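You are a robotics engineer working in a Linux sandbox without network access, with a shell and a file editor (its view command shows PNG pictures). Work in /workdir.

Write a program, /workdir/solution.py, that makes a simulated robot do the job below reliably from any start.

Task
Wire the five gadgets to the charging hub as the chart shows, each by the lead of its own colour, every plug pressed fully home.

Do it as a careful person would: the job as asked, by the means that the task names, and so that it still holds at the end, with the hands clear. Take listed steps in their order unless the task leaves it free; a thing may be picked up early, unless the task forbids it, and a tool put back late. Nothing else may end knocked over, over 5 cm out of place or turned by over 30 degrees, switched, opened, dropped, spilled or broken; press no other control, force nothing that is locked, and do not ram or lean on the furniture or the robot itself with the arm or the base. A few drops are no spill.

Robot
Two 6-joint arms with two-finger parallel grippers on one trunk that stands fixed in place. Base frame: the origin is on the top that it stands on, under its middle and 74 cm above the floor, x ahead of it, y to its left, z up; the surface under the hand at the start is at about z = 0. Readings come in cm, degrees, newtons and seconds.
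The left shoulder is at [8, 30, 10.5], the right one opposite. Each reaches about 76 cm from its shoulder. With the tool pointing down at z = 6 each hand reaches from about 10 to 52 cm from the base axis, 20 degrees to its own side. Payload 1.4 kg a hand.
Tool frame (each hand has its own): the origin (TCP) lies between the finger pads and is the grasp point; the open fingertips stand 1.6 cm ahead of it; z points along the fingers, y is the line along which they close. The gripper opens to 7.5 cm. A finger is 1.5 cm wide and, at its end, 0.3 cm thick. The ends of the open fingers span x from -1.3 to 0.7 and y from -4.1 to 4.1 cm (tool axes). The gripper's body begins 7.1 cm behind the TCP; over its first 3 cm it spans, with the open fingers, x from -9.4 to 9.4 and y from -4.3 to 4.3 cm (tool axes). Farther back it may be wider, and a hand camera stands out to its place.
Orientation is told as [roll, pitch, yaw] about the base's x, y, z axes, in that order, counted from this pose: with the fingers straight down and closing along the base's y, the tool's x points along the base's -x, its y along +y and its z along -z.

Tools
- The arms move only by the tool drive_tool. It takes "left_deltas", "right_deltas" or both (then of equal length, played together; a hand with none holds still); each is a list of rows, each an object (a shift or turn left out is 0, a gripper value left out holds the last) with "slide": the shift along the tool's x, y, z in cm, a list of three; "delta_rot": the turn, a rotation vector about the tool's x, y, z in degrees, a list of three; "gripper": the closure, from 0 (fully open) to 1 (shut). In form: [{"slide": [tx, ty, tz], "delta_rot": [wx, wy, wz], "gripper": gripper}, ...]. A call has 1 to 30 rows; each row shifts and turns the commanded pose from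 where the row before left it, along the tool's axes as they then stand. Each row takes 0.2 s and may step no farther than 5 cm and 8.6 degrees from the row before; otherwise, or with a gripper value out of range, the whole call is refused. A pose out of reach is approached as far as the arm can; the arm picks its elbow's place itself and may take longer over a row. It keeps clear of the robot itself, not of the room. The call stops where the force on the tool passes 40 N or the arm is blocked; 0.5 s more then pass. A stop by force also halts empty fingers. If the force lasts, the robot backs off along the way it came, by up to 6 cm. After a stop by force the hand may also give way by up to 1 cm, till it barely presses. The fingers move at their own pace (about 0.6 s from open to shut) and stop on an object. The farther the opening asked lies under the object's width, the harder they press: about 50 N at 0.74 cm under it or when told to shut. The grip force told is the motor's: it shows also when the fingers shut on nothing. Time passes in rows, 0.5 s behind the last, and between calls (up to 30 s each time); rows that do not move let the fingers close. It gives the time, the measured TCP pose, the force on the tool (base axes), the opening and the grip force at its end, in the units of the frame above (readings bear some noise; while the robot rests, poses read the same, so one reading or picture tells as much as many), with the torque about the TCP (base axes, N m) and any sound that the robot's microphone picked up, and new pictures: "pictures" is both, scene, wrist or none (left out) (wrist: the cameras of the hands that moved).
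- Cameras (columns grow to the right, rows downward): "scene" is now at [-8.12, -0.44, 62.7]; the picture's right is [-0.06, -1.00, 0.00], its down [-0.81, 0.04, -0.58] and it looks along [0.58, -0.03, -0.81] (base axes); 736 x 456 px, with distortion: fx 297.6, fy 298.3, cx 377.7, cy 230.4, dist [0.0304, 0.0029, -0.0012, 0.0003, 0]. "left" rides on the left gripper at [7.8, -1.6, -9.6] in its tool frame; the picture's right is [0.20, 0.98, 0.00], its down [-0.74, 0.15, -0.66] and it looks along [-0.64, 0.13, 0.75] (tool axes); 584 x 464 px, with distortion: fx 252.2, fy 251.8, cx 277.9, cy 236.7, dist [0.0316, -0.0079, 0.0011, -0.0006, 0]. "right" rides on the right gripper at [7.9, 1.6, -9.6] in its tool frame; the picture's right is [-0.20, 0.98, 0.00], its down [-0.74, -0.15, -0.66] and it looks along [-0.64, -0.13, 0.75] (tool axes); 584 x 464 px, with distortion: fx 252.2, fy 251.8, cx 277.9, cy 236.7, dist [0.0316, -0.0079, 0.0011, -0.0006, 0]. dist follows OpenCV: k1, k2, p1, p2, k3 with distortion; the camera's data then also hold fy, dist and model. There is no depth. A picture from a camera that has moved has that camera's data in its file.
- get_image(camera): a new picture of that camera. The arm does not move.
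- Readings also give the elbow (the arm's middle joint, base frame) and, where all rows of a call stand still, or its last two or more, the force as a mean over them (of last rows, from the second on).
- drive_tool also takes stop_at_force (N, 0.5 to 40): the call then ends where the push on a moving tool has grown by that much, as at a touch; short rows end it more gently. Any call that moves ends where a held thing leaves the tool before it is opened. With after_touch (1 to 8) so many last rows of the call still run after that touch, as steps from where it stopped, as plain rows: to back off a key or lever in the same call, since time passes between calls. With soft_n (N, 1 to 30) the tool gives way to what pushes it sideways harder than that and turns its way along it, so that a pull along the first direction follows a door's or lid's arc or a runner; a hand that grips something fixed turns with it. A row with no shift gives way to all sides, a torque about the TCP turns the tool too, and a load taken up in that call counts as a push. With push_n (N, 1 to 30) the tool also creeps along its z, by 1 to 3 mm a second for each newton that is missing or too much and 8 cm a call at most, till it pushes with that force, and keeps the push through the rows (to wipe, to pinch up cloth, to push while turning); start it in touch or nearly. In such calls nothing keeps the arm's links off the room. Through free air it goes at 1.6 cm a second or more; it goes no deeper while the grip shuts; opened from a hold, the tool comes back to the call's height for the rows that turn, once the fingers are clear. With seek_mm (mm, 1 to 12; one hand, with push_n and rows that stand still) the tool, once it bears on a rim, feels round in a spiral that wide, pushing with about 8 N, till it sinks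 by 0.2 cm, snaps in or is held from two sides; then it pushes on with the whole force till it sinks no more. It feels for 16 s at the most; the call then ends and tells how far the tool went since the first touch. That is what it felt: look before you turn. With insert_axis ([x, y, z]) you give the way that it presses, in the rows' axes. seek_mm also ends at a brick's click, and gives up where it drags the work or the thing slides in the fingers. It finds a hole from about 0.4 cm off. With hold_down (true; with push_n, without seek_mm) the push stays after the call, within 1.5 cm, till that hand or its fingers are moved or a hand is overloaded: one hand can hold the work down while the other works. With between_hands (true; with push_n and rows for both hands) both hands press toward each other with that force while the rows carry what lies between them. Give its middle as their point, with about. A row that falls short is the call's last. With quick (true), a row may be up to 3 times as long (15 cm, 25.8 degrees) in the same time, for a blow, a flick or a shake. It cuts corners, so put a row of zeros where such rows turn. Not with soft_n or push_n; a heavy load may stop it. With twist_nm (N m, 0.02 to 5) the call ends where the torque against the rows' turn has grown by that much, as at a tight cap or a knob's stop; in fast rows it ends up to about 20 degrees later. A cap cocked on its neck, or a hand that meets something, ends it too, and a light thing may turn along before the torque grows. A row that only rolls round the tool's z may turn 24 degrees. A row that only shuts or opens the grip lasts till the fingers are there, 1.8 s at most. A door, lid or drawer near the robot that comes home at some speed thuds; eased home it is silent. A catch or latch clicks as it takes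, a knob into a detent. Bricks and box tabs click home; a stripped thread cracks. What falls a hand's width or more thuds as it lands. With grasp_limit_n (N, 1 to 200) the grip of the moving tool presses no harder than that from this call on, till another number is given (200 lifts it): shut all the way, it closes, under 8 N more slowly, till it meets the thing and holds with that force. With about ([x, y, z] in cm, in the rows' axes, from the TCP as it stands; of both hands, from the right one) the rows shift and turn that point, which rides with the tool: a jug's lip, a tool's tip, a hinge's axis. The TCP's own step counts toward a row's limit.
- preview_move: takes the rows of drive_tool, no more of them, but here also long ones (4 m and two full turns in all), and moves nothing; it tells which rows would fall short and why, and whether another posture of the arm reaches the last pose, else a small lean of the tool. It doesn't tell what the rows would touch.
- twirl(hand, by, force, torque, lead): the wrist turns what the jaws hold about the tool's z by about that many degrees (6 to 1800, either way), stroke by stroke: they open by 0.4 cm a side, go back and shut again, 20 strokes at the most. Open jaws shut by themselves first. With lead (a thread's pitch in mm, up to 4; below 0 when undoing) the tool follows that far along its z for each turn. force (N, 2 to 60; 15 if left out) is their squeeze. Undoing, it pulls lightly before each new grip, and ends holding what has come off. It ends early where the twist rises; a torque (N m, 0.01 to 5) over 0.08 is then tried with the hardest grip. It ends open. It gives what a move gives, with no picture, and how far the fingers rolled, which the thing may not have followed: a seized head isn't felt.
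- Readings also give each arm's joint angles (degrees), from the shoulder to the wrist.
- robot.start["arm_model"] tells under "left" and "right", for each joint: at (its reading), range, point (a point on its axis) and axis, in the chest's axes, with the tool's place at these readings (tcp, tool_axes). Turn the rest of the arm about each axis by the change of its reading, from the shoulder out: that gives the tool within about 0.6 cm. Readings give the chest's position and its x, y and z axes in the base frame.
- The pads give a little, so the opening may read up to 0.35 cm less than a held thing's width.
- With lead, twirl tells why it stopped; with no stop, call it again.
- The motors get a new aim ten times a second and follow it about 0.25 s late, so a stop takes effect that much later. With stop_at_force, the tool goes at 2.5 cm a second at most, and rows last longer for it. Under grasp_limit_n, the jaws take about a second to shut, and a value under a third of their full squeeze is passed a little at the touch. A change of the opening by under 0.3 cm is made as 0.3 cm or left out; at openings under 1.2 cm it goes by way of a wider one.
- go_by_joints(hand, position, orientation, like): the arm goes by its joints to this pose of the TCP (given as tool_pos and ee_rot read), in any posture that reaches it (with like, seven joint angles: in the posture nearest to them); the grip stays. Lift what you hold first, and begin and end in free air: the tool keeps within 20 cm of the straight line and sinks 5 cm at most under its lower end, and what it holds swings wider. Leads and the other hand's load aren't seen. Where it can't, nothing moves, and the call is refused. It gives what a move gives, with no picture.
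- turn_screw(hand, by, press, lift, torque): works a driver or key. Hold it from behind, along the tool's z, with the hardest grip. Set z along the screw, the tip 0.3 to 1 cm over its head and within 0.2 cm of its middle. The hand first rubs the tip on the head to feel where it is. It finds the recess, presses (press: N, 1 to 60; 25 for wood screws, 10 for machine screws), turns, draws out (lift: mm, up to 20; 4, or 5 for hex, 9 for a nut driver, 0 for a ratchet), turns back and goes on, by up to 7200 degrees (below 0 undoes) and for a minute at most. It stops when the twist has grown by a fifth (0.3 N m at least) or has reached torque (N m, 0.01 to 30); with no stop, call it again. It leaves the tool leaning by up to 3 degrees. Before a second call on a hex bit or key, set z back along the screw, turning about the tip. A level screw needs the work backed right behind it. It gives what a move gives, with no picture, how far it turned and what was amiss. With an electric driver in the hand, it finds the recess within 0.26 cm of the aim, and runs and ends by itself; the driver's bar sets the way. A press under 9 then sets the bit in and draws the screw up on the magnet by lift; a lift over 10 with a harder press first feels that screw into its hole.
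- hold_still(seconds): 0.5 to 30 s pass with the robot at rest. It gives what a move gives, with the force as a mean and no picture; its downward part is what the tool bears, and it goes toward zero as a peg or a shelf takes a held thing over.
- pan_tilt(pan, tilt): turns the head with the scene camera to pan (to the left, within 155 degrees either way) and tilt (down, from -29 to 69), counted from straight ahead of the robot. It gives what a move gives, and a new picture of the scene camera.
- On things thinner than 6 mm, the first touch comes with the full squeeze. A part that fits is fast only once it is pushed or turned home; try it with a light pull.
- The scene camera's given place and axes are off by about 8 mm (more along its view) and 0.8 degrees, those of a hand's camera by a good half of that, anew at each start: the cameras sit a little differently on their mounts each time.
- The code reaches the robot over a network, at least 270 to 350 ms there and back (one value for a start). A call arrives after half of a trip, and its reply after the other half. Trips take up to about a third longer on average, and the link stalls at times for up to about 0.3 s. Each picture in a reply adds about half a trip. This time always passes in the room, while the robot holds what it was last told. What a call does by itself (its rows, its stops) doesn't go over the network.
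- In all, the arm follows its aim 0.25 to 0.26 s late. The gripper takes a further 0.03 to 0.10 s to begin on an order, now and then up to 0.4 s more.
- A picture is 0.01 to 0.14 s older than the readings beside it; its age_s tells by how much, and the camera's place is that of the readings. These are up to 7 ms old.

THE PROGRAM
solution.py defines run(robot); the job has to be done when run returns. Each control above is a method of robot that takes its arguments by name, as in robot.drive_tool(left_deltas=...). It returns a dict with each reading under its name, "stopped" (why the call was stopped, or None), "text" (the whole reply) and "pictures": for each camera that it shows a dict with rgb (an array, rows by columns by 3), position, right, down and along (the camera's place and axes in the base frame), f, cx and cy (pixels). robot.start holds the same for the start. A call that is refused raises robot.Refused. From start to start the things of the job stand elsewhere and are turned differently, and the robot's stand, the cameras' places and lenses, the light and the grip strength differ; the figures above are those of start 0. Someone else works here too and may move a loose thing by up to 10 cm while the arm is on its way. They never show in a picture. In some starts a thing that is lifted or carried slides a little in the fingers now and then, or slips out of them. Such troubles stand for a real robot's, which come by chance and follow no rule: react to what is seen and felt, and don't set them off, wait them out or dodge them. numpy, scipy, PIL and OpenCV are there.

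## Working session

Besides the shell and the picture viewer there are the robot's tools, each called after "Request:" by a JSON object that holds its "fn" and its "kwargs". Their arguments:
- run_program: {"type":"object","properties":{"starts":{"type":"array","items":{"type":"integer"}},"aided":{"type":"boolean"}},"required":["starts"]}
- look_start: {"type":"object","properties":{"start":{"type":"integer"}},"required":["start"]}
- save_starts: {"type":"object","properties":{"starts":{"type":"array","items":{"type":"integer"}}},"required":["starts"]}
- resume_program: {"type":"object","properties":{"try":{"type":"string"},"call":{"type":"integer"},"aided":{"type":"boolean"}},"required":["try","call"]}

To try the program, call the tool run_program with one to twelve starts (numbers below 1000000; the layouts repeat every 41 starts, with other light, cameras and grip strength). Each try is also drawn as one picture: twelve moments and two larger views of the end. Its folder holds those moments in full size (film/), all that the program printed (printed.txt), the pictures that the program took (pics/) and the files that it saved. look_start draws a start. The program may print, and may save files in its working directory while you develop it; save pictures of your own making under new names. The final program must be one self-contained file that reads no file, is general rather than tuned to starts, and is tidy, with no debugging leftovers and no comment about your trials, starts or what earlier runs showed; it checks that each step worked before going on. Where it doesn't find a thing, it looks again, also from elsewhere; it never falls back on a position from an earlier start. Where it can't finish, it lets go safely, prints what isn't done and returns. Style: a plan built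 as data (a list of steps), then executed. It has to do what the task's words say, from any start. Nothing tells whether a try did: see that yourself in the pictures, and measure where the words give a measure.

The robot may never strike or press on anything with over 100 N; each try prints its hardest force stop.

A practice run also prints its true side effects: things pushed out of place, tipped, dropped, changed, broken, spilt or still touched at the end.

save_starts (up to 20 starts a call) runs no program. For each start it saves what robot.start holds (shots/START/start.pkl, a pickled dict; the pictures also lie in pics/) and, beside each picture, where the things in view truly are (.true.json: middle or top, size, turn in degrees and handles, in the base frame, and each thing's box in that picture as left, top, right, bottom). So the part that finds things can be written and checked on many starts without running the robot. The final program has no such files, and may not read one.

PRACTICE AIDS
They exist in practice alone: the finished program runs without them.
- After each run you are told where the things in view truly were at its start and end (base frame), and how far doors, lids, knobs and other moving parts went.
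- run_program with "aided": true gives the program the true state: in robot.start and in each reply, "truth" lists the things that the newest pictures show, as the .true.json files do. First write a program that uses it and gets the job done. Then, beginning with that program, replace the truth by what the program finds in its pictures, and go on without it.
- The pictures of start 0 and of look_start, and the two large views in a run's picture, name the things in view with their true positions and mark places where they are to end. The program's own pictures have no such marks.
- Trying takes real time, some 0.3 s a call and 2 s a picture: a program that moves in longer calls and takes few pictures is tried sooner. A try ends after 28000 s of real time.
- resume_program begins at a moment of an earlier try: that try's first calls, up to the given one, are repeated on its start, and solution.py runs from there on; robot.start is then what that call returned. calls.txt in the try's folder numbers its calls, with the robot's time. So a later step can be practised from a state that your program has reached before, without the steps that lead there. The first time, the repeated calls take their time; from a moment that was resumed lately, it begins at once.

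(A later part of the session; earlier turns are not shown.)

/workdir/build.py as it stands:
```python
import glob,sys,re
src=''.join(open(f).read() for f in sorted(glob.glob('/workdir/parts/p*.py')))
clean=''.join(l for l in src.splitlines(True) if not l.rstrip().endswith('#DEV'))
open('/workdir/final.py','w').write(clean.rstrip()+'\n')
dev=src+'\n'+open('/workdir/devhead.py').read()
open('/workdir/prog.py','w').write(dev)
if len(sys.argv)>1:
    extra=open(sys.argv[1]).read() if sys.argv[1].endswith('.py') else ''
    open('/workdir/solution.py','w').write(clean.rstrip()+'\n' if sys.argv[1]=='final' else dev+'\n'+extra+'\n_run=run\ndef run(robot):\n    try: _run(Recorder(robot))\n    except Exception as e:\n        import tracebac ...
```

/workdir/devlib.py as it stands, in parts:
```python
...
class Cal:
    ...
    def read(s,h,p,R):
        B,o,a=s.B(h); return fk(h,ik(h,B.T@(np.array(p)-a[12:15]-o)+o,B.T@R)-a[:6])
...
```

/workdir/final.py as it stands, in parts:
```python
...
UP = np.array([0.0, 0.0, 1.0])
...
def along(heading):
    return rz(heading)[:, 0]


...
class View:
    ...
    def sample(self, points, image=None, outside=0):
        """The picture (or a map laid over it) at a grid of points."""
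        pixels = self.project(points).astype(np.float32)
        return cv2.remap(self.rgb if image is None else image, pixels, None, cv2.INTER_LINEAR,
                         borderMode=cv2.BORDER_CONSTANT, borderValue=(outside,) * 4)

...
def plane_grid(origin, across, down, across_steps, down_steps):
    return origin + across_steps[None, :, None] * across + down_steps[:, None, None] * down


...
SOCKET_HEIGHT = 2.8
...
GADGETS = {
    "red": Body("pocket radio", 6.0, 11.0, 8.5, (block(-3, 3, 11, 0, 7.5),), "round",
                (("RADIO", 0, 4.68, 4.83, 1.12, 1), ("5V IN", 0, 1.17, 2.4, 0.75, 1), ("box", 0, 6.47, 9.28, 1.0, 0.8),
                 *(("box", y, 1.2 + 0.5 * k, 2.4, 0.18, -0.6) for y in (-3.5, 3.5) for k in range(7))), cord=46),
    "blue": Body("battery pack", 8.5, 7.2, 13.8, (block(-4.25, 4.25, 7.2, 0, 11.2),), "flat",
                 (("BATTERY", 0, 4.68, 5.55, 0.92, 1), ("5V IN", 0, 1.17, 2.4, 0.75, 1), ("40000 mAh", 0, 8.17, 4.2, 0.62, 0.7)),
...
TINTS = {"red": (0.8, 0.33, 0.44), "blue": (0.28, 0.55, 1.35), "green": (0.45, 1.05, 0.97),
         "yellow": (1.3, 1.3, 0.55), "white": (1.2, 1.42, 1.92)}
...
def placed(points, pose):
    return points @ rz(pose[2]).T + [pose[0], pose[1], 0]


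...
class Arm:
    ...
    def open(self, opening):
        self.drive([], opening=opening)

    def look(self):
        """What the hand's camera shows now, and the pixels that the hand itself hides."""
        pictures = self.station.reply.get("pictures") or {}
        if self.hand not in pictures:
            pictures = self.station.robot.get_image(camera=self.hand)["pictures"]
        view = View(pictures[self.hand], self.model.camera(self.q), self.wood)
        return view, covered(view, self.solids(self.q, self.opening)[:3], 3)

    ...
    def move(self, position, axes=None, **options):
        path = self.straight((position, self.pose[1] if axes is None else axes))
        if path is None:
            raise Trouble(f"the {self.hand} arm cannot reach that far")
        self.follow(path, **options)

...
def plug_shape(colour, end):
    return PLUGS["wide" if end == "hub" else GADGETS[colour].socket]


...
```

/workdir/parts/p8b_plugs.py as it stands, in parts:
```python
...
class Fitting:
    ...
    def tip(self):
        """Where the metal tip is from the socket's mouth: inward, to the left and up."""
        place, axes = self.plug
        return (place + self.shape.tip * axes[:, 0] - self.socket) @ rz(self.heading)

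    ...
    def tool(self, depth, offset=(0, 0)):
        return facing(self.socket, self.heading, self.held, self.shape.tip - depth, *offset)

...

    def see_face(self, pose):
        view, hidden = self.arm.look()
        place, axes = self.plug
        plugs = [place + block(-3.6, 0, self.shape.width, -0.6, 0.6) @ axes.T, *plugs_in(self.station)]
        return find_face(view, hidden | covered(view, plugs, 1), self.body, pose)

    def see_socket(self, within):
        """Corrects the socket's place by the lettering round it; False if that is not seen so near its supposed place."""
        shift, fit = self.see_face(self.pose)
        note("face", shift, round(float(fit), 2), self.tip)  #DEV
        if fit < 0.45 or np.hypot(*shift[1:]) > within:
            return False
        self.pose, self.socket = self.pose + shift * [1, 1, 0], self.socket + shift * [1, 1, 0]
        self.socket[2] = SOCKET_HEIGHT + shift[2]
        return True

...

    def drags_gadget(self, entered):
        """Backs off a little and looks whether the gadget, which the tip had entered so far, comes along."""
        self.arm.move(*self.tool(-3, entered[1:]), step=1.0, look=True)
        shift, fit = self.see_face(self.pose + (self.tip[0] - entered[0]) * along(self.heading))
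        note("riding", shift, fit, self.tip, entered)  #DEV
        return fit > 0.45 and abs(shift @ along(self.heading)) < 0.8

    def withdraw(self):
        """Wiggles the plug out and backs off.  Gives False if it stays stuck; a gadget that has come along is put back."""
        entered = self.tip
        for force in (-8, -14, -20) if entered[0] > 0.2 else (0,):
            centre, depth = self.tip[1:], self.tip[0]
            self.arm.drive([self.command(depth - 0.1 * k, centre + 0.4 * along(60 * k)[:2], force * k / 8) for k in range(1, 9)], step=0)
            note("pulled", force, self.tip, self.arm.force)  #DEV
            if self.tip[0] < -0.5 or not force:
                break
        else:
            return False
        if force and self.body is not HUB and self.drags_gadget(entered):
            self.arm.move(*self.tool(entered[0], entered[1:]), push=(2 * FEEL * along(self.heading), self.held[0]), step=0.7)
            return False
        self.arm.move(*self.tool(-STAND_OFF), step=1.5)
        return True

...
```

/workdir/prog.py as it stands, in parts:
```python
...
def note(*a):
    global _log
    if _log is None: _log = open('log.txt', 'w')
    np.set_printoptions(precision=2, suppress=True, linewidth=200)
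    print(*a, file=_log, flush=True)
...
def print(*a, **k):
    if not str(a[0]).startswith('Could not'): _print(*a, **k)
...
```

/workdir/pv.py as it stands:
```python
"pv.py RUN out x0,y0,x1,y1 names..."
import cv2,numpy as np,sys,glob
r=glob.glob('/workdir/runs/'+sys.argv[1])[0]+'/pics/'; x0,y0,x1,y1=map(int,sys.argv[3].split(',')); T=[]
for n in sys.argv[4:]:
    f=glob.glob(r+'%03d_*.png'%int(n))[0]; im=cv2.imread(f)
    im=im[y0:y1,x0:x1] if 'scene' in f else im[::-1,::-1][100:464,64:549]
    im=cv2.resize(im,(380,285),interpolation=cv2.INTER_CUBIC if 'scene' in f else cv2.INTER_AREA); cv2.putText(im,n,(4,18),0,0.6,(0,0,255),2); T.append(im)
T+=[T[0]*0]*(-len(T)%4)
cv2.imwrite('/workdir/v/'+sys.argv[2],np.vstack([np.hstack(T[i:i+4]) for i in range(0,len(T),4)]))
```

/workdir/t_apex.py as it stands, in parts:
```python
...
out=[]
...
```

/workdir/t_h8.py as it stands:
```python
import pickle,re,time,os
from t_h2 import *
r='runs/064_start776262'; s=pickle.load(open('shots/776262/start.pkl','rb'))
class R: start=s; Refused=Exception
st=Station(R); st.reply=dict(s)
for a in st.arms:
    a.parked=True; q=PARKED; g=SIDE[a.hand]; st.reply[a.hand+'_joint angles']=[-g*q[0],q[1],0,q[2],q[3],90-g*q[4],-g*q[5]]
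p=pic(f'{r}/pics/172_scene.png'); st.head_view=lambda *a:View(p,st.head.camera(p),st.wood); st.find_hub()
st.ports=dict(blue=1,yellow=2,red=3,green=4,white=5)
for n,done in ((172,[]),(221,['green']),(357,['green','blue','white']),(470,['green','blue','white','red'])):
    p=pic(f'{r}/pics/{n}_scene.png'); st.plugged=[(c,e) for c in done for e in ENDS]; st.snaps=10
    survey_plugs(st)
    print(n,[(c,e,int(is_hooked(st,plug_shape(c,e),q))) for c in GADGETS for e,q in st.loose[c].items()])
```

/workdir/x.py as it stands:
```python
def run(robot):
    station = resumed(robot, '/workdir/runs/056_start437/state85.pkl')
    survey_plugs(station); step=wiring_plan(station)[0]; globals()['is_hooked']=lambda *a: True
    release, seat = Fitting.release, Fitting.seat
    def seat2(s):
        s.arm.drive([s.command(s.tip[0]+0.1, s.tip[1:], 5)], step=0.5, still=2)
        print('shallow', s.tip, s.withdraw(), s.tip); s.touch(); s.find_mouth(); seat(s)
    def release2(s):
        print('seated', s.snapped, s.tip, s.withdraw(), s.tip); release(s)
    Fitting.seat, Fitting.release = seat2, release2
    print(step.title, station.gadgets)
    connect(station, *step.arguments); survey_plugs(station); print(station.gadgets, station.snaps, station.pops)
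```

```bash
cd /workdir && sed -n 305,365p parts/p8a_leads.py; cat parts/p4_faces.py | sed -n 50,122p; python3 pv.py 066_start437 a.png 0,0,584,464 142 145 152; sed -n 60,115p runs/066_start437/log.txt | cut -c1-150 | grep -v '^ *drive' | head -60
```

```text
        if arm.pose[0][2] > tool_at(pose, hold, 0.27 - depth)[0][2]:
            break
    if abs(hold[1][2, 1]) > 0.05:  # a leaning hand stands on one finger and has to sink as it closes
        arm.move(*tool_at(pose, hold, -depth - 0.25), push=(0 * UP, FINGER_HEEL), opening=width + 0.4, still=3)
    arm.station.second_look = None
    note("down", arm.pose[0] - tool_at(pose, hold)[0], arm.force)  #DEV
    arm.shut(grip)
    note("width", arm.opening, width)  #DEV


def is_hooked(station, shape, pose):
    """Whether a cord runs across the front of a plug, so that the plug would lift it and carry it into the socket."""
    view, _, shares = station.scene
    sides = plane_grid(placed(0.5 * UP, pose), along(pose[2]), along(pose[2] + 90),
                       np.arange(-2, shape.tip + 1.8, 0.1), np.array([-1.5, 1.5]))
    return any(view.sample(sides, shares[name + " cord"]).max(1).min() > 0.5 for name in TINTS)


def take_plug(station, arm, colour, end, pose, hold):
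    """Looks at a lying plug from close by and grips it.  Gives False if it stands on edge or aslant between the fingers."""
    shape, other = plug_shape(colour, end), other_end(end)
    arm.travel(arm.model.joints(*tool_at(pose, hold, HOVER)), station.room(), opening=shape.width + 1.5, look=True)
    seen = look_closely(station, arm, colour, shape, pose)
    station.misses.append((colour, pose))
    pinch(arm, seen, hold, shape.width)
    misfit = {name: arm.opening + 0.1 - plug_shape(colour, name).width for name in ENDS}
    if abs(misfit[other]) < 0.12 and (colour, other) not in station.plugged:
        station.misses.pop()
        station.identified[colour] = other, pose
        raise Trouble(f"this is the {colour} plug for the {other}")
    if arm.opening < 0.6 or misfit[end] > 0.27:
        raise Trouble(f"the fingers have not closed on the {colour} plug alone")
    station.misses.pop()
    if is_hooked(station, shape, seen):
        backward = arm.straight(tool_at(seen - 3.5 * along(seen[2]), hold, 0.6))
        note("hooked", colour, end)  #DEV
        if arm.is_clear(backward, station.room(floor=-5), 0):
            arm.follow(backward, step=1.0)
    return -0.14 < misfit[end] < 0.1


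def look_at_cord(station, arm, colour, spot):
    """Where the hand's camera finds the cord that the head saw at this spot, and how high: one in the air seems farther off."""
    view, hidden = arm.look()
    cord = np.where(hidden, np.float32(0.3), ramp(colour_shares(view, spot, 14)[colour], 0.1, 0.6))
    seemed = np.r_[spot[:2], 0.2]
    toward_head = (station.scene[0].position - seemed) / station.scene[0].position[2]
    heights, asides, slants = np.array(list(itertools.product(np.arange(0, 6, 0.2), np.arange(-1, 1.05, 0.1), (0, 0.2, -0.2)))).T
    places = seemed + np.outer(heights, toward_head) + np.outer(asides, along(spot[2] + 90))
    ways = along(spot[2]) + np.outer(slants, along(spot[2] + 90))
    shown = view.sample(places[:, None] + np.linspace(-0.8, 0.8, 9)[:, None] * ways[:, None], cord).mean(1)
    best = np.argmax(shown - 0.05 * heights - 0.2 * abs(asides))
    note("cord", places[best] - seemed, round(asides[best], 2), slants[best], round(float(shown[best]), 2), round(float(shown[30:33].max()), 2))  #DEV
    return np.r_[places[best, :2], spot[2]], heights[best]


def take_cord(station, arm, colour, spot, hold):
    arm.travel(arm.model.joints(*tool_at(spot, hold, HOVER)), station.room(), opening=CORD_OPENING, look=True)
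    station.misses.append((colour, spot))
    seen, height = look_at_cord(station, arm, colour, spot)
    hold = hold[0] + (height > 2) * (height - 0.4) * UP, hold[1]
    ink = cv2.GaussianBlur(face_ink(face), (0, 0), 0.8 * pixel / CELL)
    ink -= ink.mean()
    energy = cv2.matchTemplate(marks * marks, np.ones_like(ink), cv2.TM_CCORR) + 1e-3 * ink.size
    ink_seen = 0.85 * np.maximum(cv2.matchTemplate(seen, ink * ink, cv2.TM_CCORR), 0) + 0.15 * (ink * ink).sum()
    return cv2.matchTemplate(marks, ink, cv2.TM_CCORR) / np.sqrt(energy * ink_seen)


def peak(values):
    """How far from the middle of a row of cells it peaks."""
    k = np.clip(values.argmax(), 1, len(values) - 2)
    a, b, c = values[k - 1:k + 2]
    return CELL * (k + np.clip(0.5 * (a - c) / min(a - 2 * b + c, -1e-9), -1, 1) - (len(values) - 1) / 2)


def face_shift(looks, face, pose, across, down):
    """How far within its plane a face lies from its supposed place in some (view, hidden) looks, and how well it fits."""
    matches = np.array([face_match(*look, face, pose, across, down) for look in looks])
    total = (np.maximum(matches, 0) ** 2).sum(0)
    row, column = np.unravel_index(total.argmax(), total.shape)
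    shift = -peak(total[row]) * along(90) - peak(total[:, column]) * np.array(face.up)
    return rz(pose[2]) @ shift, matches[:, row, column].max()


def locate(view, hidden, body, pose):
    """The pose near this one at which a gadget's face best fits a picture from above, and how well it fits."""
    def fits(values):
        trial = np.array([*(pose + values[0] * along(pose[2]))[:2], pose[2] + values[1]])
        trial[:2] += body.depth / 2 * (along(trial[2]) - along(pose[2]))[:2]
        return trial, face_match(view, hidden, body.face, trial, 2.0, 0)[0]

    def score(values):
        return fits(values)[1].max()

    start = max(itertools.product(np.arange(-1.75, 1.8, 0.35), (0, -7, 7, -14, 14)), key=score)
    found, match = fits(best_fit(score, start, (0.2, 3), 40)[0])
    found[:2] -= peak(match) * along(found[2] + 90)[:2]
    return found, match.max()


def find_face(view, hidden, body, pose):
    """How far the face of the hub or a gadget lies from its supposed place in a picture from close by, and the fit."""
    def at_depth(depth):
        back = depth * along(pose[2])
        shift, fit = face_shift([(view, hidden)], body.face, pose + back, 1.4, 0.9)
        return back + shift, fit

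    depths = np.arange(-1.2, 1.3, 0.3)
    fits = np.array([at_depth(depth)[1] for depth in depths])
    return at_depth(peak(fits - 0.02 * depths ** 2) * 0.3 / CELL)


def find_held(view, shares, colour, shape, pose):
    """How far a plug in the hand is to the left of and above this pose, by the lower half of its handle's rear, and the fit.

    The top is no guide: seen at so flat an angle it mirrors the room.
    """
    place, axes = pose

    def solid(shift, margin=0.0):
        half, bottom = shape.width / 2 - 0.03 + margin, 0.03 - shape.height / 2 - margin
        return place + (np.r_[0, shift] + block(-shape.length, 0.7 - shape.length, 2 * half, bottom, 0.1)) @ axes.T

    own = shares[colour]
    level = max(np.percentile(own[covered(view, [solid(np.zeros(2), 0.2)])], 80), 0.25)
    outline = Outline(view, 2 * ramp(own, 0.25 * level, 0.75 * level).astype(np.float32) - 1)

    def score(shift):
        inner, outer = solid(shift), solid(shift, 0.25)
        return (2 * outline.total(inner) - outline.total(outer)) / area(view, outer) - 0.02 * ((shift / [0.3, 0.5]) ** 2).sum()

    shift, fit = max((best_fit(score, (0, z), (0.1, 0.1), 60) for z in (0, -0.4, 0.4)), key=lambda fit: fit[1])
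    note("held", shift, round(fit, 2), round(level, 2))  #DEV
    return shift, fit
#101 t=274.9 
r 7 [ 39.56 -34.1    4.01] [ 0.4  0.6 -1.2 -4.3 -0.4  0.1] [-5.  -0.8  1.2] 1.3
#102 t=276.5  right
r 3 [ 39.54 -34.09   4.04] [ 0.2 -0.7 -0.4 -3.9 -0.6 -0.1] [ 0.  -0.6 -0.5] 1.3
face [-0.31  0.2  -0.05] 0.37 [-0.57 -0.08  0.3 ]
touch [-0.57 -0.08  0.3 ] [ 0.  -0.6 -0.5]
#103 t=282.6 
r 25 [ 39.59 -34.12   3.89] [ 0.2  0.3 -0.9 -3.2 -0.4  0.1] [-0.7  0.3  0.4] 1.3
spiral [0. 0.] [0. 0.] [ 0.08 -0.1   0.22] [-0.7  0.3  0.4]
#104 t=288.5 
r 25 [ 39.65 -34.08   3.82] [ 0.2  0.4 -0.8 -3.2 -0.6  0. ] [-3.1  0.1  1.2] 1.3
spiral [0. 0.] [-0.08  0.18] [ 0.14 -0.08  0.16] [-3.1  0.1  1.2]
#105 t=290.8 
r 7 [ 39.73 -34.13   3.9 ] [ 0.3  0.5 -1.8 -6.1 -0.8  0.1] [-8.3  0.2  1.6] 1.3
#106 t=293.9 
r 11 [ 38.1  -34.15   3.84] [-0.4  0.9  1.8  6.8  0.5 -0.5] [2.8 0.6 3.4] 1.3
pulled -8 [-1.46 -0.13 -0.  ] [2.8 0.6 3.4]
#107 t=296.6  right
r 9 [ 36.78 -34.09   3.88] [-0.5 -0.9  0.5 -0.2 -0.5 -0.4] [2.9 0.5 0.3] 1.3
riding [-0.13  0.09 -0.12] 0.32837573 [-2.74 -0.01  0.19] [ 0.22 -0.12  0.25]
#108 t=298.4 
r 3 [ 33.17 -34.2    3.89] [-0.3 -0.5  0.6  0.7 -0.5 -0.4] [ 3.  -0.3 -1.8] 1.3
#109 t=300.4  right
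r 6 [ 37.78 -34.1    3.85] [ 0.5  1.  -0.7 -1.3  0.6  0.4] [-4.2 -1.1  1.9] 1.3
face [ 0.25 -0.26 -0.35] 0.39 [-1.74 -0.04  0.14]
#110 t=301.9 
r 2 [ 38.84 -34.03   3.91] [ 0.5  0.9 -1.  -1.   0.5  0.4] [-3.3 -0.1 -0.6] 1.3
#111 t=303.8 
r 5 [ 39.42 -33.99   3.97] [ 0.3  0.3 -0.9 -3.5 -0.3  0.2] [-1.4  0.9 -2. ] 1.3
#112 t=305.1  right
r 2 [ 39.42 -33.99   3.97] [ 0.2 -0.  -0.9 -3.2 -0.3  0.1] [-0.2  0.7 -1.8] 1.3
face [ 0.65 -0.01 -0.1 ] 0.36 [-0.1   0.03  0.28]
touch [-0.1   0.03  0.28] [-0.2  0.7 -1.8]
#113 t=311.1 
r 25 [ 39.62 -34.04   3.81] [ 0.1  0.4 -0.7 -3.  -0.5  0.3] [-2.2 -1.3  0.8] 1.3
spiral [0. 0.] [-0.08  0.18] [ 0.21 -0.02  0.17] [-2.2 -1.3  0.8]
#114 t=314.6 
r 13 [ 40.03 -34.     4.01] [  0.5   0.4  -2.9 -13.5  -1.3   0.2] [-14.    0.4   2.1] 1.3
press 11 [0.63 0.02 0.39] [-14.    0.4   2.1] False
#115 t=318.1  ## ['heard: snap']
r 13 [ 40.46 -33.9    4.07] [  0.7   0.1  -4.4 -20.8  -1.8  -0.3] [-21.1   0.7   4.6] 1.3
press 17 [1.05 0.11 0.46] [-21.1   0.7   4.6] True
#116 t=320.7 
r 8 [ 40.14 -33.99   3.85] [ 0.2  0.4 -0.6 -3.5 -0.6 -0.5] [-4.2 -0.1  0.7] 1.3
eased [ 0.72 -0.01  0.18] [-4.2 -0.1  0.7]
#117 t=323.2 
r 8 [ 38.55 -34.     3.83] [-0.7  1.2  1.7  7.1 -0.1 -0.5] [3.7 0.  2.4] 1.3
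pulled -8 [-0.91 -0.01  0.01] [3.7 0.  2.4]
#118 t=326.1  right
r 10 [ 36.62 -34.07   3.93] [-0.5 -0.5  0.6 -0.6 -0.7 -0.3] [ 2.7  0.  -1.4] 1.3
riding [-0.29  0.08 -0.06] 0.2653422 [-2.8  -0.    0.26] [ 0.72 -0.01  0.18]
#119 t=327.7 
r 3 [ 33.03 -34.06   3.79] [-0.6 -0.1  0.3  1.1 -0.6 -0.6] [ 2.9  0.5 -0.9] 1.3
#120 t=329.4 
r 4 [ 32.79 -34.02   3.7 ] [ 0.1  0.6 -0.6 -0.2  0.2  0. ] [-2.8 -0.8 -0.7] 2.6
#121 t=331.5 
```

View /workdir/v/a.png

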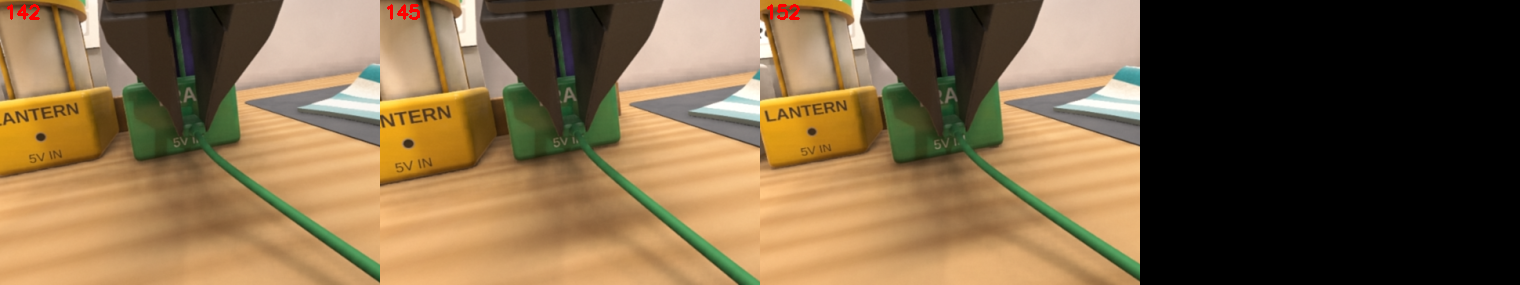

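```bash
cd /workdir && sed -n 1,110p parts/p2_view.py; grep -n "def look" -A18 parts/p5_motion.py; grep -n "class Body" -A22 parts/p3_things.py | head -60; python3 pv.py 064_start776262 a.png 200,100,560,330 357 470
```

```text
# ---------------------------------------------------------------- cameras and calibration

class View:
    """A picture with the place it was taken from and the colour that the table has in its camera."""

    def __init__(self, picture, pose=None, wood=None):
        self.picture, self.wood = picture, wood
        self.rgb = np.ascontiguousarray(picture["rgb"])
        self.lens = np.array([[picture["f"], 0, picture["cx"]],
                              [0, picture.get("fy", picture["f"]), picture["cy"]], [0, 0, 1.0]])
        self.dist = np.array(picture.get("dist", [0] * 5), float)
        if pose is None:
            u, _, v = np.linalg.svd(np.array([picture["right"], picture["down"], picture["along"]], float).T)
            pose = np.array(picture["position"], float), u @ v
        self.position, self.axes = pose

    def project(self, points):
        local = (points - self.position) @ self.axes
        depth = np.maximum(local[..., 2], 1e-3)
        x, y = np.clip(local[..., 0] / depth, -3, 3), np.clip(local[..., 1] / depth, -3, 3)
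        k1, k2, p1, p2, k3 = self.dist
        r = np.minimum(x * x + y * y, 3.0)
        gain = 1 + r * (k1 + r * (k2 + r * k3))
        u = x * gain + 2 * p1 * x * y + p2 * (r + 2 * x * x)
        v = y * gain + 2 * p2 * x * y + p1 * (r + 2 * y * y)
        pixels = np.stack([self.lens[0, 0] * u + self.lens[0, 2], self.lens[1, 1] * v + self.lens[1, 2]], -1)
        return np.where(local[..., 2:] > 1.0, pixels, -1000.0)

    def local_rays(self, pixels):
        flat = cv2.undistortPoints(np.array(pixels, float).reshape(-1, 1, 2), self.lens, self.dist)[:, 0]
        rays = np.c_[flat, np.ones(len(flat))]
        return rays / np.linalg.norm(rays, axis=1, keepdims=True)

    def on_level(self, pixels, height):
        """Where the rays through these pixels cross a level plane."""
        rays = self.local_rays(pixels) @ self.axes.T
        return self.position + rays * ((height - self.position[2]) / np.minimum(rays[:, 2:], -1e-3))

    def sample(self, points, image=None, outside=0):
        """The picture (or a map laid over it) at a grid of points."""
        pixels = self.project(points).astype(np.float32)
        return cv2.remap(self.rgb if image is None else image, pixels, None, cv2.INTER_LINEAR,
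                         borderMode=cv2.BORDER_CONSTANT, borderValue=(outside,) * 4)

    def shows(self, points, border=0):
        pixels = self.project(points)
        return ((pixels >= border) & (pixels < np.array(self.rgb.shape[1::-1]) - border)).all(-1)


def plane_grid(origin, across, down, across_steps, down_steps):
    return origin + across_steps[None, :, None] * across + down_steps[:, None, None] * down


def matched_rays(views):
    """Features seen in two views: the two view numbers and the two rays in camera axes."""
    sift = cv2.SIFT_create(nfeatures=1500, contrastThreshold=0.012, enable_precise_upscale=True)
    features = []
    for view in views:
        grey = cv2.normalize(cv2.cvtColor(view.rgb, cv2.COLOR_RGB2GRAY), None, 0, 255, cv2.NORM_MINMAX)
        points, marks = sift.detectAndCompute(grey, None)
        marks = np.sqrt(marks / marks.sum(1, keepdims=True))
        features.append((view.local_rays([p.pt for p in points]), marks))
    found = []
    for a, b in itertools.combinations(range(len(views)), 2):
        likeness = features[a][1] @ features[b][1].T
        rows = np.arange(len(likeness))
        best = likeness.argmax(1)
        first = likeness[rows, best]
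        mutual = likeness.argmax(0)[best] == rows
        likeness[rows, best] = 0
        keep = mutual & (1 - first < 0.6 * (1 - likeness.max(1)))
        ray_a, ray_b = features[a][0][keep], features[b][0][best[keep]]
        miss = epipolar_miss(ray_a @ views[a].axes.T, ray_b @ views[b].axes.T, views[b].position - views[a].position)
        keep = (abs(miss) < 9) & (np.linalg.norm(ray_a - ray_b, axis=1) > 0.02)  # the hand's own fingers stand still
        if keep.sum() < 12:
            continue
        ray_a, ray_b = ray_a[keep], ray_b[keep]
        _, agree = cv2.findEssentialMat(ray_a[:, :2] / ray_a[:, 2:], ray_b[:, :2] / ray_b[:, 2:], np.eye(3),
                                        cv2.RANSAC, 0.99, 0.005)
        if agree is not None and agree.sum() >= 10:
            keep = agree[:, 0] > 0
            found.append(np.c_[np.full((keep.sum(), 2), (a, b)), ray_a[keep], ray_b[keep]])
    if not found:
        raise Trouble("the cameras have nothing in common to calibrate by")
    found = np.vstack(found)
    return found[:, 0].astype(int), found[:, 1].astype(int), found[:, 2:5], found[:, 5:]


def epipolar_miss(ray_a, ray_b, baseline):
    """The angle by which two rays miss each other."""
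    baseline = baseline / np.maximum(np.linalg.norm(baseline, axis=-1, keepdims=True), 1e-6)
    normal_a, normal_b = np.cross(baseline, ray_a), np.cross(baseline, ray_b)
    return np.degrees((normal_a * ray_b).sum(1) / np.sqrt((normal_a ** 2 + normal_b ** 2).sum(1) + 1e-6))


def crossing_points(place_a, ray_a, place_b, ray_b):
    cosine = (ray_a * ray_b).sum(1)
    baseline = place_b - place_a
    reach = ((baseline * ray_a).sum(1) - cosine * (baseline * ray_b).sum(1)) / (1 - cosine ** 2 + 1e-9)
    return place_a + ray_a * reach[:, None]


def find_table(points):
    """Picks out the points of the lowest widely filled plane near z = 0."""
    near = (abs(points[:, 2]) < 2.4) & (points[:, 0] > 5) & (points[:, 0] < 70)
    _, patch, crowd = np.unique(np.round(points[near, :2] / 2), axis=0, return_inverse=True, return_counts=True)
    best, best_score = near, -np.inf
    for slope in itertools.product(np.arange(-0.04, 0.041, 0.005), repeat=2):
        height = points[near, 2] - points[near, :2] @ slope
161:    def look(self):
162-        """What the hand's camera shows now, and the pixels that the hand itself hides."""
163-        pictures = self.station.reply.get("pictures") or {}
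164-        if self.hand not in pictures:
165-            pictures = self.station.robot.get_image(camera=self.hand)["pictures"]
166-        view = View(pictures[self.hand], self.model.camera(self.q), self.wood)
167-        return view, covered(view, self.solids(self.q, self.opening)[:3], 3)
168-
169-    def follow(self, path, push=None, **options):
170-        """Goes along a path of joint readings, with the lead that each joint's way of moving needs.
171-
172-        The push is a force that the tool is to exert meanwhile, and the point of the tool where it acts.
173-        """
174-        commands, last, way = [], self.q, np.zeros(6)
175-        for q in path:
176-            way = np.where(abs(q - last) > 0.06, np.sign(q - last), way)
177-            last = np.where(abs(q - last) > 0.06, q, last)
178-            commands.append(q + self.lead[1] * (1 + way) / 2 + self.lead[-1] * (1 - way) / 2
179-                            + (self.model.lead_for_force(q, *push) if push else 0))
26:class Body:
27-    """A thing with sockets.  Its x runs from the face, through its middle, to its back."""
28-    name: str
29-    depth: float
30-    width: float
31-    height: float
32-    solids: tuple  # the parts that have its colour
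33-    socket: str
34-    lettering: tuple
35-    socket_ys: tuple = (0.0,)
36-    cord: int = 0  # the length of its lead between the plugs
37-
38-    @property
39-    def face(self):
40-        sockets = tuple((text, y, SOCKET_HEIGHT, *look) for y in self.socket_ys for text, *look in SOCKET_MARKS[self.socket])
41-        return Face((-self.depth / 2, 0, 0), (0, 0, 1), self.width, self.lettering + sockets)
42-
43-
44-@dataclass(frozen=True)
45-class PlugShape:
46-    """A plug.  Its x runs toward the metal tip and is 0 at the front of the handle."""
47-    width: float
48-    height: float
```

View /workdir/v/a.png

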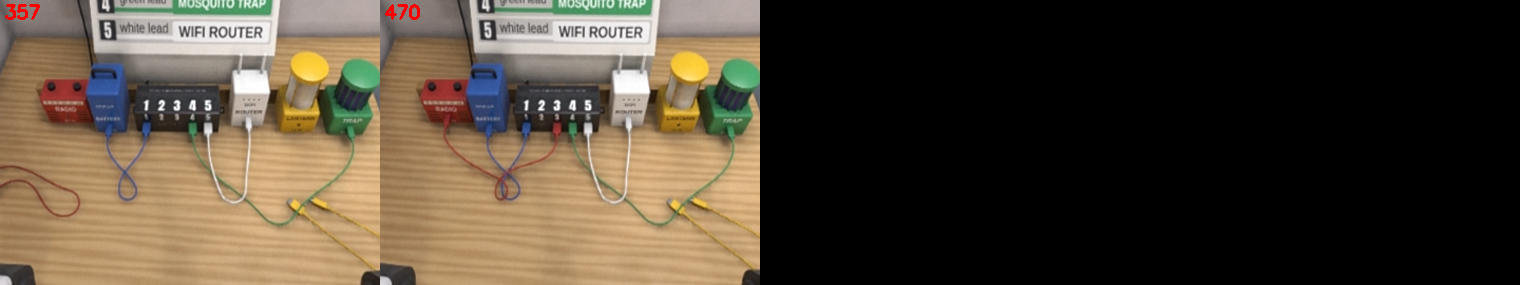

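```bash
cd /workdir && python3 - <<'E'
from ed import *
s=open('parts/p8b_plugs.py').read()
old=open('parts_062/p8b_plugs.py').read()
a=s.index('    def see_face'); b=s.index('        note("face"')
a0=old.index('    def see_socket'); b0=old.index('        note("face"')
s=s[:a]+old[a0:b0]+s[b:]
a=s.index('    def drags_gadget'); b=s.index('    def withdraw')
s=s[:a]+'''    def drags_gadget(self, entered, before):
        """Backs off a little and compares with a look from before whether the face has come along with the tip or stayed."""
        def face_in(view, hidden, shift):
            grid = plane_grid(self.socket + shift * along(self.heading), along(self.heading + 90), UP,
                              np.linspace(-1, 1, 120) * (self.body.width / 2 + 0.8), np.arange(-SOCKET_HEIGHT - 0.8, 2, 0.08))
            return view.sample(grid, np.where(hidden[..., None], np.nan, view.rgb).astype(np.float32), np.nan)

        self.arm.move(*self.tool(-3, entered[1:]), step=1.0, look=True)
        faces = np.array([face_in(*self.arm.look(), shift) for shift in (0, self.tip[0] - entered[0])])
        unlike = abs(faces - face_in(*before, 0))
        stayed, came = unlike[:, np.isfinite(unlike).all(0)].sum(1)
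        note("riding", stayed, came, self.tip, entered)  #DEV
        return came < stayed

'''+s[b:]
s=s.replace("        entered = self.tip\n","        entered, before = self.tip, self.arm.look()\n").replace("self.drags_gadget(entered):","self.drags_gadget(entered, before):")
open('parts/p8b_plugs.py','w').write(s)
E
python3 build.py final; cat >> t_h8.py <<'E'
    view,_,shares=st.scene
    for c in GADGETS:
      for e,pose in st.loose[c].items():
        shape=plug_shape(c,e); out=[]
        for w in (1.1,1.5):
            sides = plane_grid(placed(0.5 * UP, pose), along(pose[2]), along(pose[2] + 90), np.arange(-2, shape.tip + 2.6, 0.1), np.array([-w, w]))
            best=max(TINTS,key=lambda name:view.sample(sides, shares[name + " cord"]).max(1).min()); v=view.sample(sides, shares[best + " cord"])
            out.append((best,v.max(1).round(2),(v.argmax(1)*.1-2).round(1)))
        print('   ',c,e,pose.round(1),shape.tip,out)
E
timeout 200 python3 t_h8.py; python3 build.py x.py
```

```text
172 [('red', 'hub', 0), ('red', 'gadget', 0), ('blue', 'hub', 1), ('blue', 'gadget', 0), ('white', 'hub', 0), ('white', 'gadget', 0), ('yellow', 'hub', 0), ('yellow', 'gadget', 0), ('green', 'hub', 0), ('green', 'gadget', 0)]
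    red hub [ 27.3  44.5 127.4] 0.9 [('red', array([1., 1.], dtype=float32), array([-2. , -1.9])), ('red', array([0.74, 0.44], dtype=float32), array([-1.5, -2. ]))]
    red gadget [ 30.8  47.2 125.4] 1.0 [('red', array([0.96, 0.79], dtype=float32), array([-0.6, -0.7])), ('red', array([0.34, 0.27], dtype=float32), array([-0.2, -0.5]))]
    blue hub [ 28.5  24.  102.3] 0.9 [('blue', array([1., 1.], dtype=float32), array([-2. , -1.2])), ('white', array([0.82, 0.68], dtype=float32), array([-2. , -1.7]))]
    blue gadget [ 32.8  25.  103. ] 0.7 [('white', array([1.  , 0.85], dtype=float32), array([-2. , -0.2])), ('white', array([0.41, 0.49], dtype=float32), array([-1.6, -1. ]))]
    white hub [ 28.1   5.9 110.2] 0.9 [('white', array([1., 1.], dtype=float32), array([-1.2, -1.9])), ('white', array([0.36, 0.46], dtype=float32), array([-1.3, -1.6]))]
    white gadget [ 32.5   7.3 104.2] 0.7 [('white', array([1.  , 0.94], dtype=float32), array([-1. , -1.3])), ('white', array([1.  , 0.29], dtype=float32), array([-1.1, -1.1]))]
    yellow hub [ 23.1 -24.2  54.4] 0.9 [('yellow', array([1.  , 0.78], dtype=float32), array([-1.9, -1.5])), ('yellow', array([0.8, 0.2], dtype=float32), array([-1.7, -0.4]))]
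    yellow gadget [ 26.9 -26.8  56.3] 1.0 [('yellow', array([0.77, 0.36], dtype=float32), array([-1.2, -0.8])), ('red', array([0.15, 0.23], dtype=float32), array([-0.6,  0. ]))]
    green hub [ 32.6 -18.8  77.2] 0.9 [('green', array([1., 1.], dtype=float32), array([-1., -2.])), ('green', array([0.42, 0.66], dtype=float32), array([-0.6, -1.7]))]
    green gadget [ 37.  -19.8  77.4] 0.7 [('green', array([0.52, 0.87], dtype=float32), array([-1.2, -0.6])), ('green', array([0.15, 0.29], dtype=float32), array([-1.2, -2. ]))]
221 [('red', 'hub', 0), ('red', 'gadget', 0), ('blue', 'hub', 1), ('blue', 'gadget', 0), ('white', 'hub', 0), ('white', 'gadget', 0), ('yellow', 'hub', 0), ('yellow', 'gadget', 1)]
    red hub [ 27.3  44.5 127.2] 0.9 [('red', array([1., 1.], dtype=float32), array([-2. , -1.8])), ('red', array([0.75, 0.44], dtype=float32), array([-1.9, -2. ]))]
    red gadget [ 30.8  47.2 126.2] 1.0 [('red', array([0.97, 0.78], dtype=float32), array([-0.6, -0.6])), ('red', array([0.32, 0.25], dtype=float32), array([-1.8, -0.6]))]
    blue hub [ 28.5  24.  102.5] 0.9 [('blue', array([1., 1.], dtype=float32), array([-2. , -1.2])), ('white', array([0.8 , 0.67], dtype=float32), array([-2. , -1.7]))]
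    blue gadget [ 32.7  25.  104.4] 0.7 [('white', array([1.  , 0.82], dtype=float32), array([-2. , -0.4])), ('white', array([0.41, 0.45], dtype=float32), array([-1.6, -1.1]))]
    white hub [ 28.1   5.9 109.4] 0.9 [('white', array([1., 1.], dtype=float32), array([-1.2, -1.9])), ('white', array([0.38, 0.45], dtype=float32), array([-1.4, -1.8]))]
    white gadget [ 32.5   7.4 102.8] 0.7 [('white', array([1.  , 0.96], dtype=float32), array([-1. , -1.3])), ('white', array([1. , 0.3], dtype=float32), array([-1.1, -1.1]))]
    yellow hub [ 26.1 -21.8  46.7] 0.9 [('yellow', array([1.  , 0.76], dtype=float32), array([-1.9, -1.6])), ('yellow', array([0.71, 0.1 ], dtype=float32), array([-2. , -1.7]))]
    yellow gadget [ 27.  -26.7  56.3] 1.0 [('yellow', array([0.59, 0.35], dtype=float32), array([-2. , -1.5])), ('green', array([0.65, 1.  ], dtype=float32), array([-1.4, -0.5]))]
357 [('red', 'hub', 0), ('red', 'gadget', 0), ('yellow', 'hub', 1), ('yellow', 'gadget', 0)]
    red hub [ 27.3  44.5 127.7] 0.9 [('red', array([1., 1.], dtype=float32), array([-2. , -1.9])), ('red', array([0.73, 0.48], dtype=float32), array([-1.9, -2. ]))]
    red gadget [ 30.8  47.2 126.3] 1.0 [('red', array([0.98, 0.81], dtype=float32), array([-0.1, -0.7])), ('red', array([0.38, 0.3 ], dtype=float32), array([-0.3, -0.6]))]
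    yellow hub [ 27.  -26.6  63.1] 0.9 [('green', array([0.95, 1.  ], dtype=float32), array([0.6, 1.5])), ('green', array([0.87, 0.87], dtype=float32), array([0.4, 1.7]))]
    yellow gadget [ 26.5 -21.8  45. ] 1.0 [('yellow', array([1.  , 0.87], dtype=float32), array([-0.4, -0.4])), ('green', array([0.14, 1.  ], dtype=float32), array([-1.7, -1.8]))]
470 [('yellow', 'hub', 1), ('yellow', 'gadget', 0)]
    yellow hub [ 27.1 -26.5  63.5] 0.9 [('green', array([0.96, 1.  ], dtype=float32), array([0.5, 1.4])), ('green', array([0.91, 0.83], dtype=float32), array([0.3, 1.6]))]
    yellow gadget [ 26.4 -21.8  44.4] 1.0 [('yellow', array([1.  , 0.81], dtype=float32), array([-0.7, -0.4])), ('white', array([0.1 , 0.12], dtype=float32), array([ 3.5, -1.1]))]
```

Request:
{"fn": "resume_program", "kwargs": {"try": "056_start437", "call": 85}}

```text
start 437: the program ran to its end; ended at 377 s after 55 calls; force stops 0; side effects: none; picture: runs/067_start437/film.png
truly, at the start (base frame, cm): red lead middle [31.8, 32.4, 0.2]; red wide plug middle [32.7, 42.1, 0.5], turned 32.0 degrees; red small plug middle [36.5, 44.5, 0.6], turned 32.0 degrees; blue lead middle [30.2, 16.8, 0.2]; blue wide plug middle [30.9, 26.9, 0.5], turned -17.0 degrees; blue small plug middle [35.1, 25.5, 0.5], turned -17.0 degrees; white lead middle [35.8, -1.8, 0.2]; white wide plug middle [33.6, 8.1, 0.5], turned 0.0 degrees; white small plug middle [38.0, 8.0, 0.5], turned 0.0 degrees; yellow lead middle [24.3, -31.2, 0.4]; yellow wide plug middle [18.7, -18.3, 0.5], turned 15.0 degrees; yellow small plug middle [23.0, -17.2, 0.6], turned 14.0 degrees; green lead middle [28.1, -24.6, 0.3]; green wide plug middle [31.4, -10.1, 0.5], turned -21.0 degrees; green small plug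 middle [35.5, -11.6, 0.5], turned -21.0 degrees; pocket radio middle [44.1, 33.7, 4.3], turned -99.0 degrees
truly, at the end (base frame, cm): red lead middle [31.8, 32.4, 0.2]; red wide plug middle [32.7, 42.1, 0.5], turned 32.0 degrees; red small plug middle [36.5, 44.5, 0.6], turned 32.0 degrees; blue lead middle [30.2, 16.8, 0.2]; blue wide plug middle [30.9, 26.9, 0.5], turned -17.0 degrees; blue small plug middle [35.1, 25.5, 0.5], turned -17.0 degrees; white lead middle [17.4, -3.4, 0.2]; white wide plug middle [25.8, 3.2, 0.5], turned -62.0 degrees; white small plug middle [26.8, -2.0, 0.5], turned -64.0 degrees; yellow lead middle [33.7, -41.5, 0.5]; yellow wide plug middle [23.6, -31.3, 0.5], turned 41.0 degrees; yellow small plug middle [26.8, -30.0, 0.6], turned 49.0 degrees; green lead middle [24.1, -35.6, 0.6]; green wide plug middle [32.1, -25.0, 0.5], turned -74.0 degrees; green small plug middle [41.2, -33.7, 2.8], turned -89.0 degrees
plug the green lead into the mosquito trap {'red': array([48.5 , 33.66, -0.41]), 'blue': array([47.09, 21.21, -0.22]), 'white': array([ 48.18, -11.33,   0.89]), 'yellow': array([ 47.4 , -22.46,   0.98]), 'green': array([ 46.99, -33.77,   0.32])}
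shallow [0.17 0.1  0.19] True [-6.56  0.   -0.15]
seated True [0.88 0.05 0.16] False [0.91 0.3  0.16]
{'red': array([48.47, 33.65, -0.  ]), 'blue': array([47.09, 21.21, -0.25]), 'white': array([ 48.19, -11.34,   0.85]), 'yellow': array([ 47.41, -22.48,   0.77]), 'green': array([ 47.04, -33.59,   0.53])} 1 0
```

```bash
cd /workdir && python3 build.py final && python3 t_unused.py; cmp final.py solution.py && cp final.py final_068.py && rm -rf parts_068 && cp -r parts parts_068; grep -n "DEV\|note(\|pickle\|open(" solution.py | head; python3 -c "
import random,glob,re
used={int(re.search(r'start(\d+)',p).group(1)) for p in glob.glob('runs/*_start*')}
out=[]
while len(out)<10:
    n=random.randrange(1000,1000000)
    if n not in used: out.append(n)
print(out,[n%41 for n in out])"
```

```text
unused def run
unused attrs set()
longest 145
1063:    def open(self, opening):
1174:        self.open(min(self.opening + 1.6, OPENING))
1514:        arm.open(opening)
2023:    arm.open(opening)
[94443, 63668, 800913, 616020, 740578, 760631, 195719, 342579, 683447, 773423] [20, 36, 19, 36, 36, 40, 26, 24, 18, 40]
```

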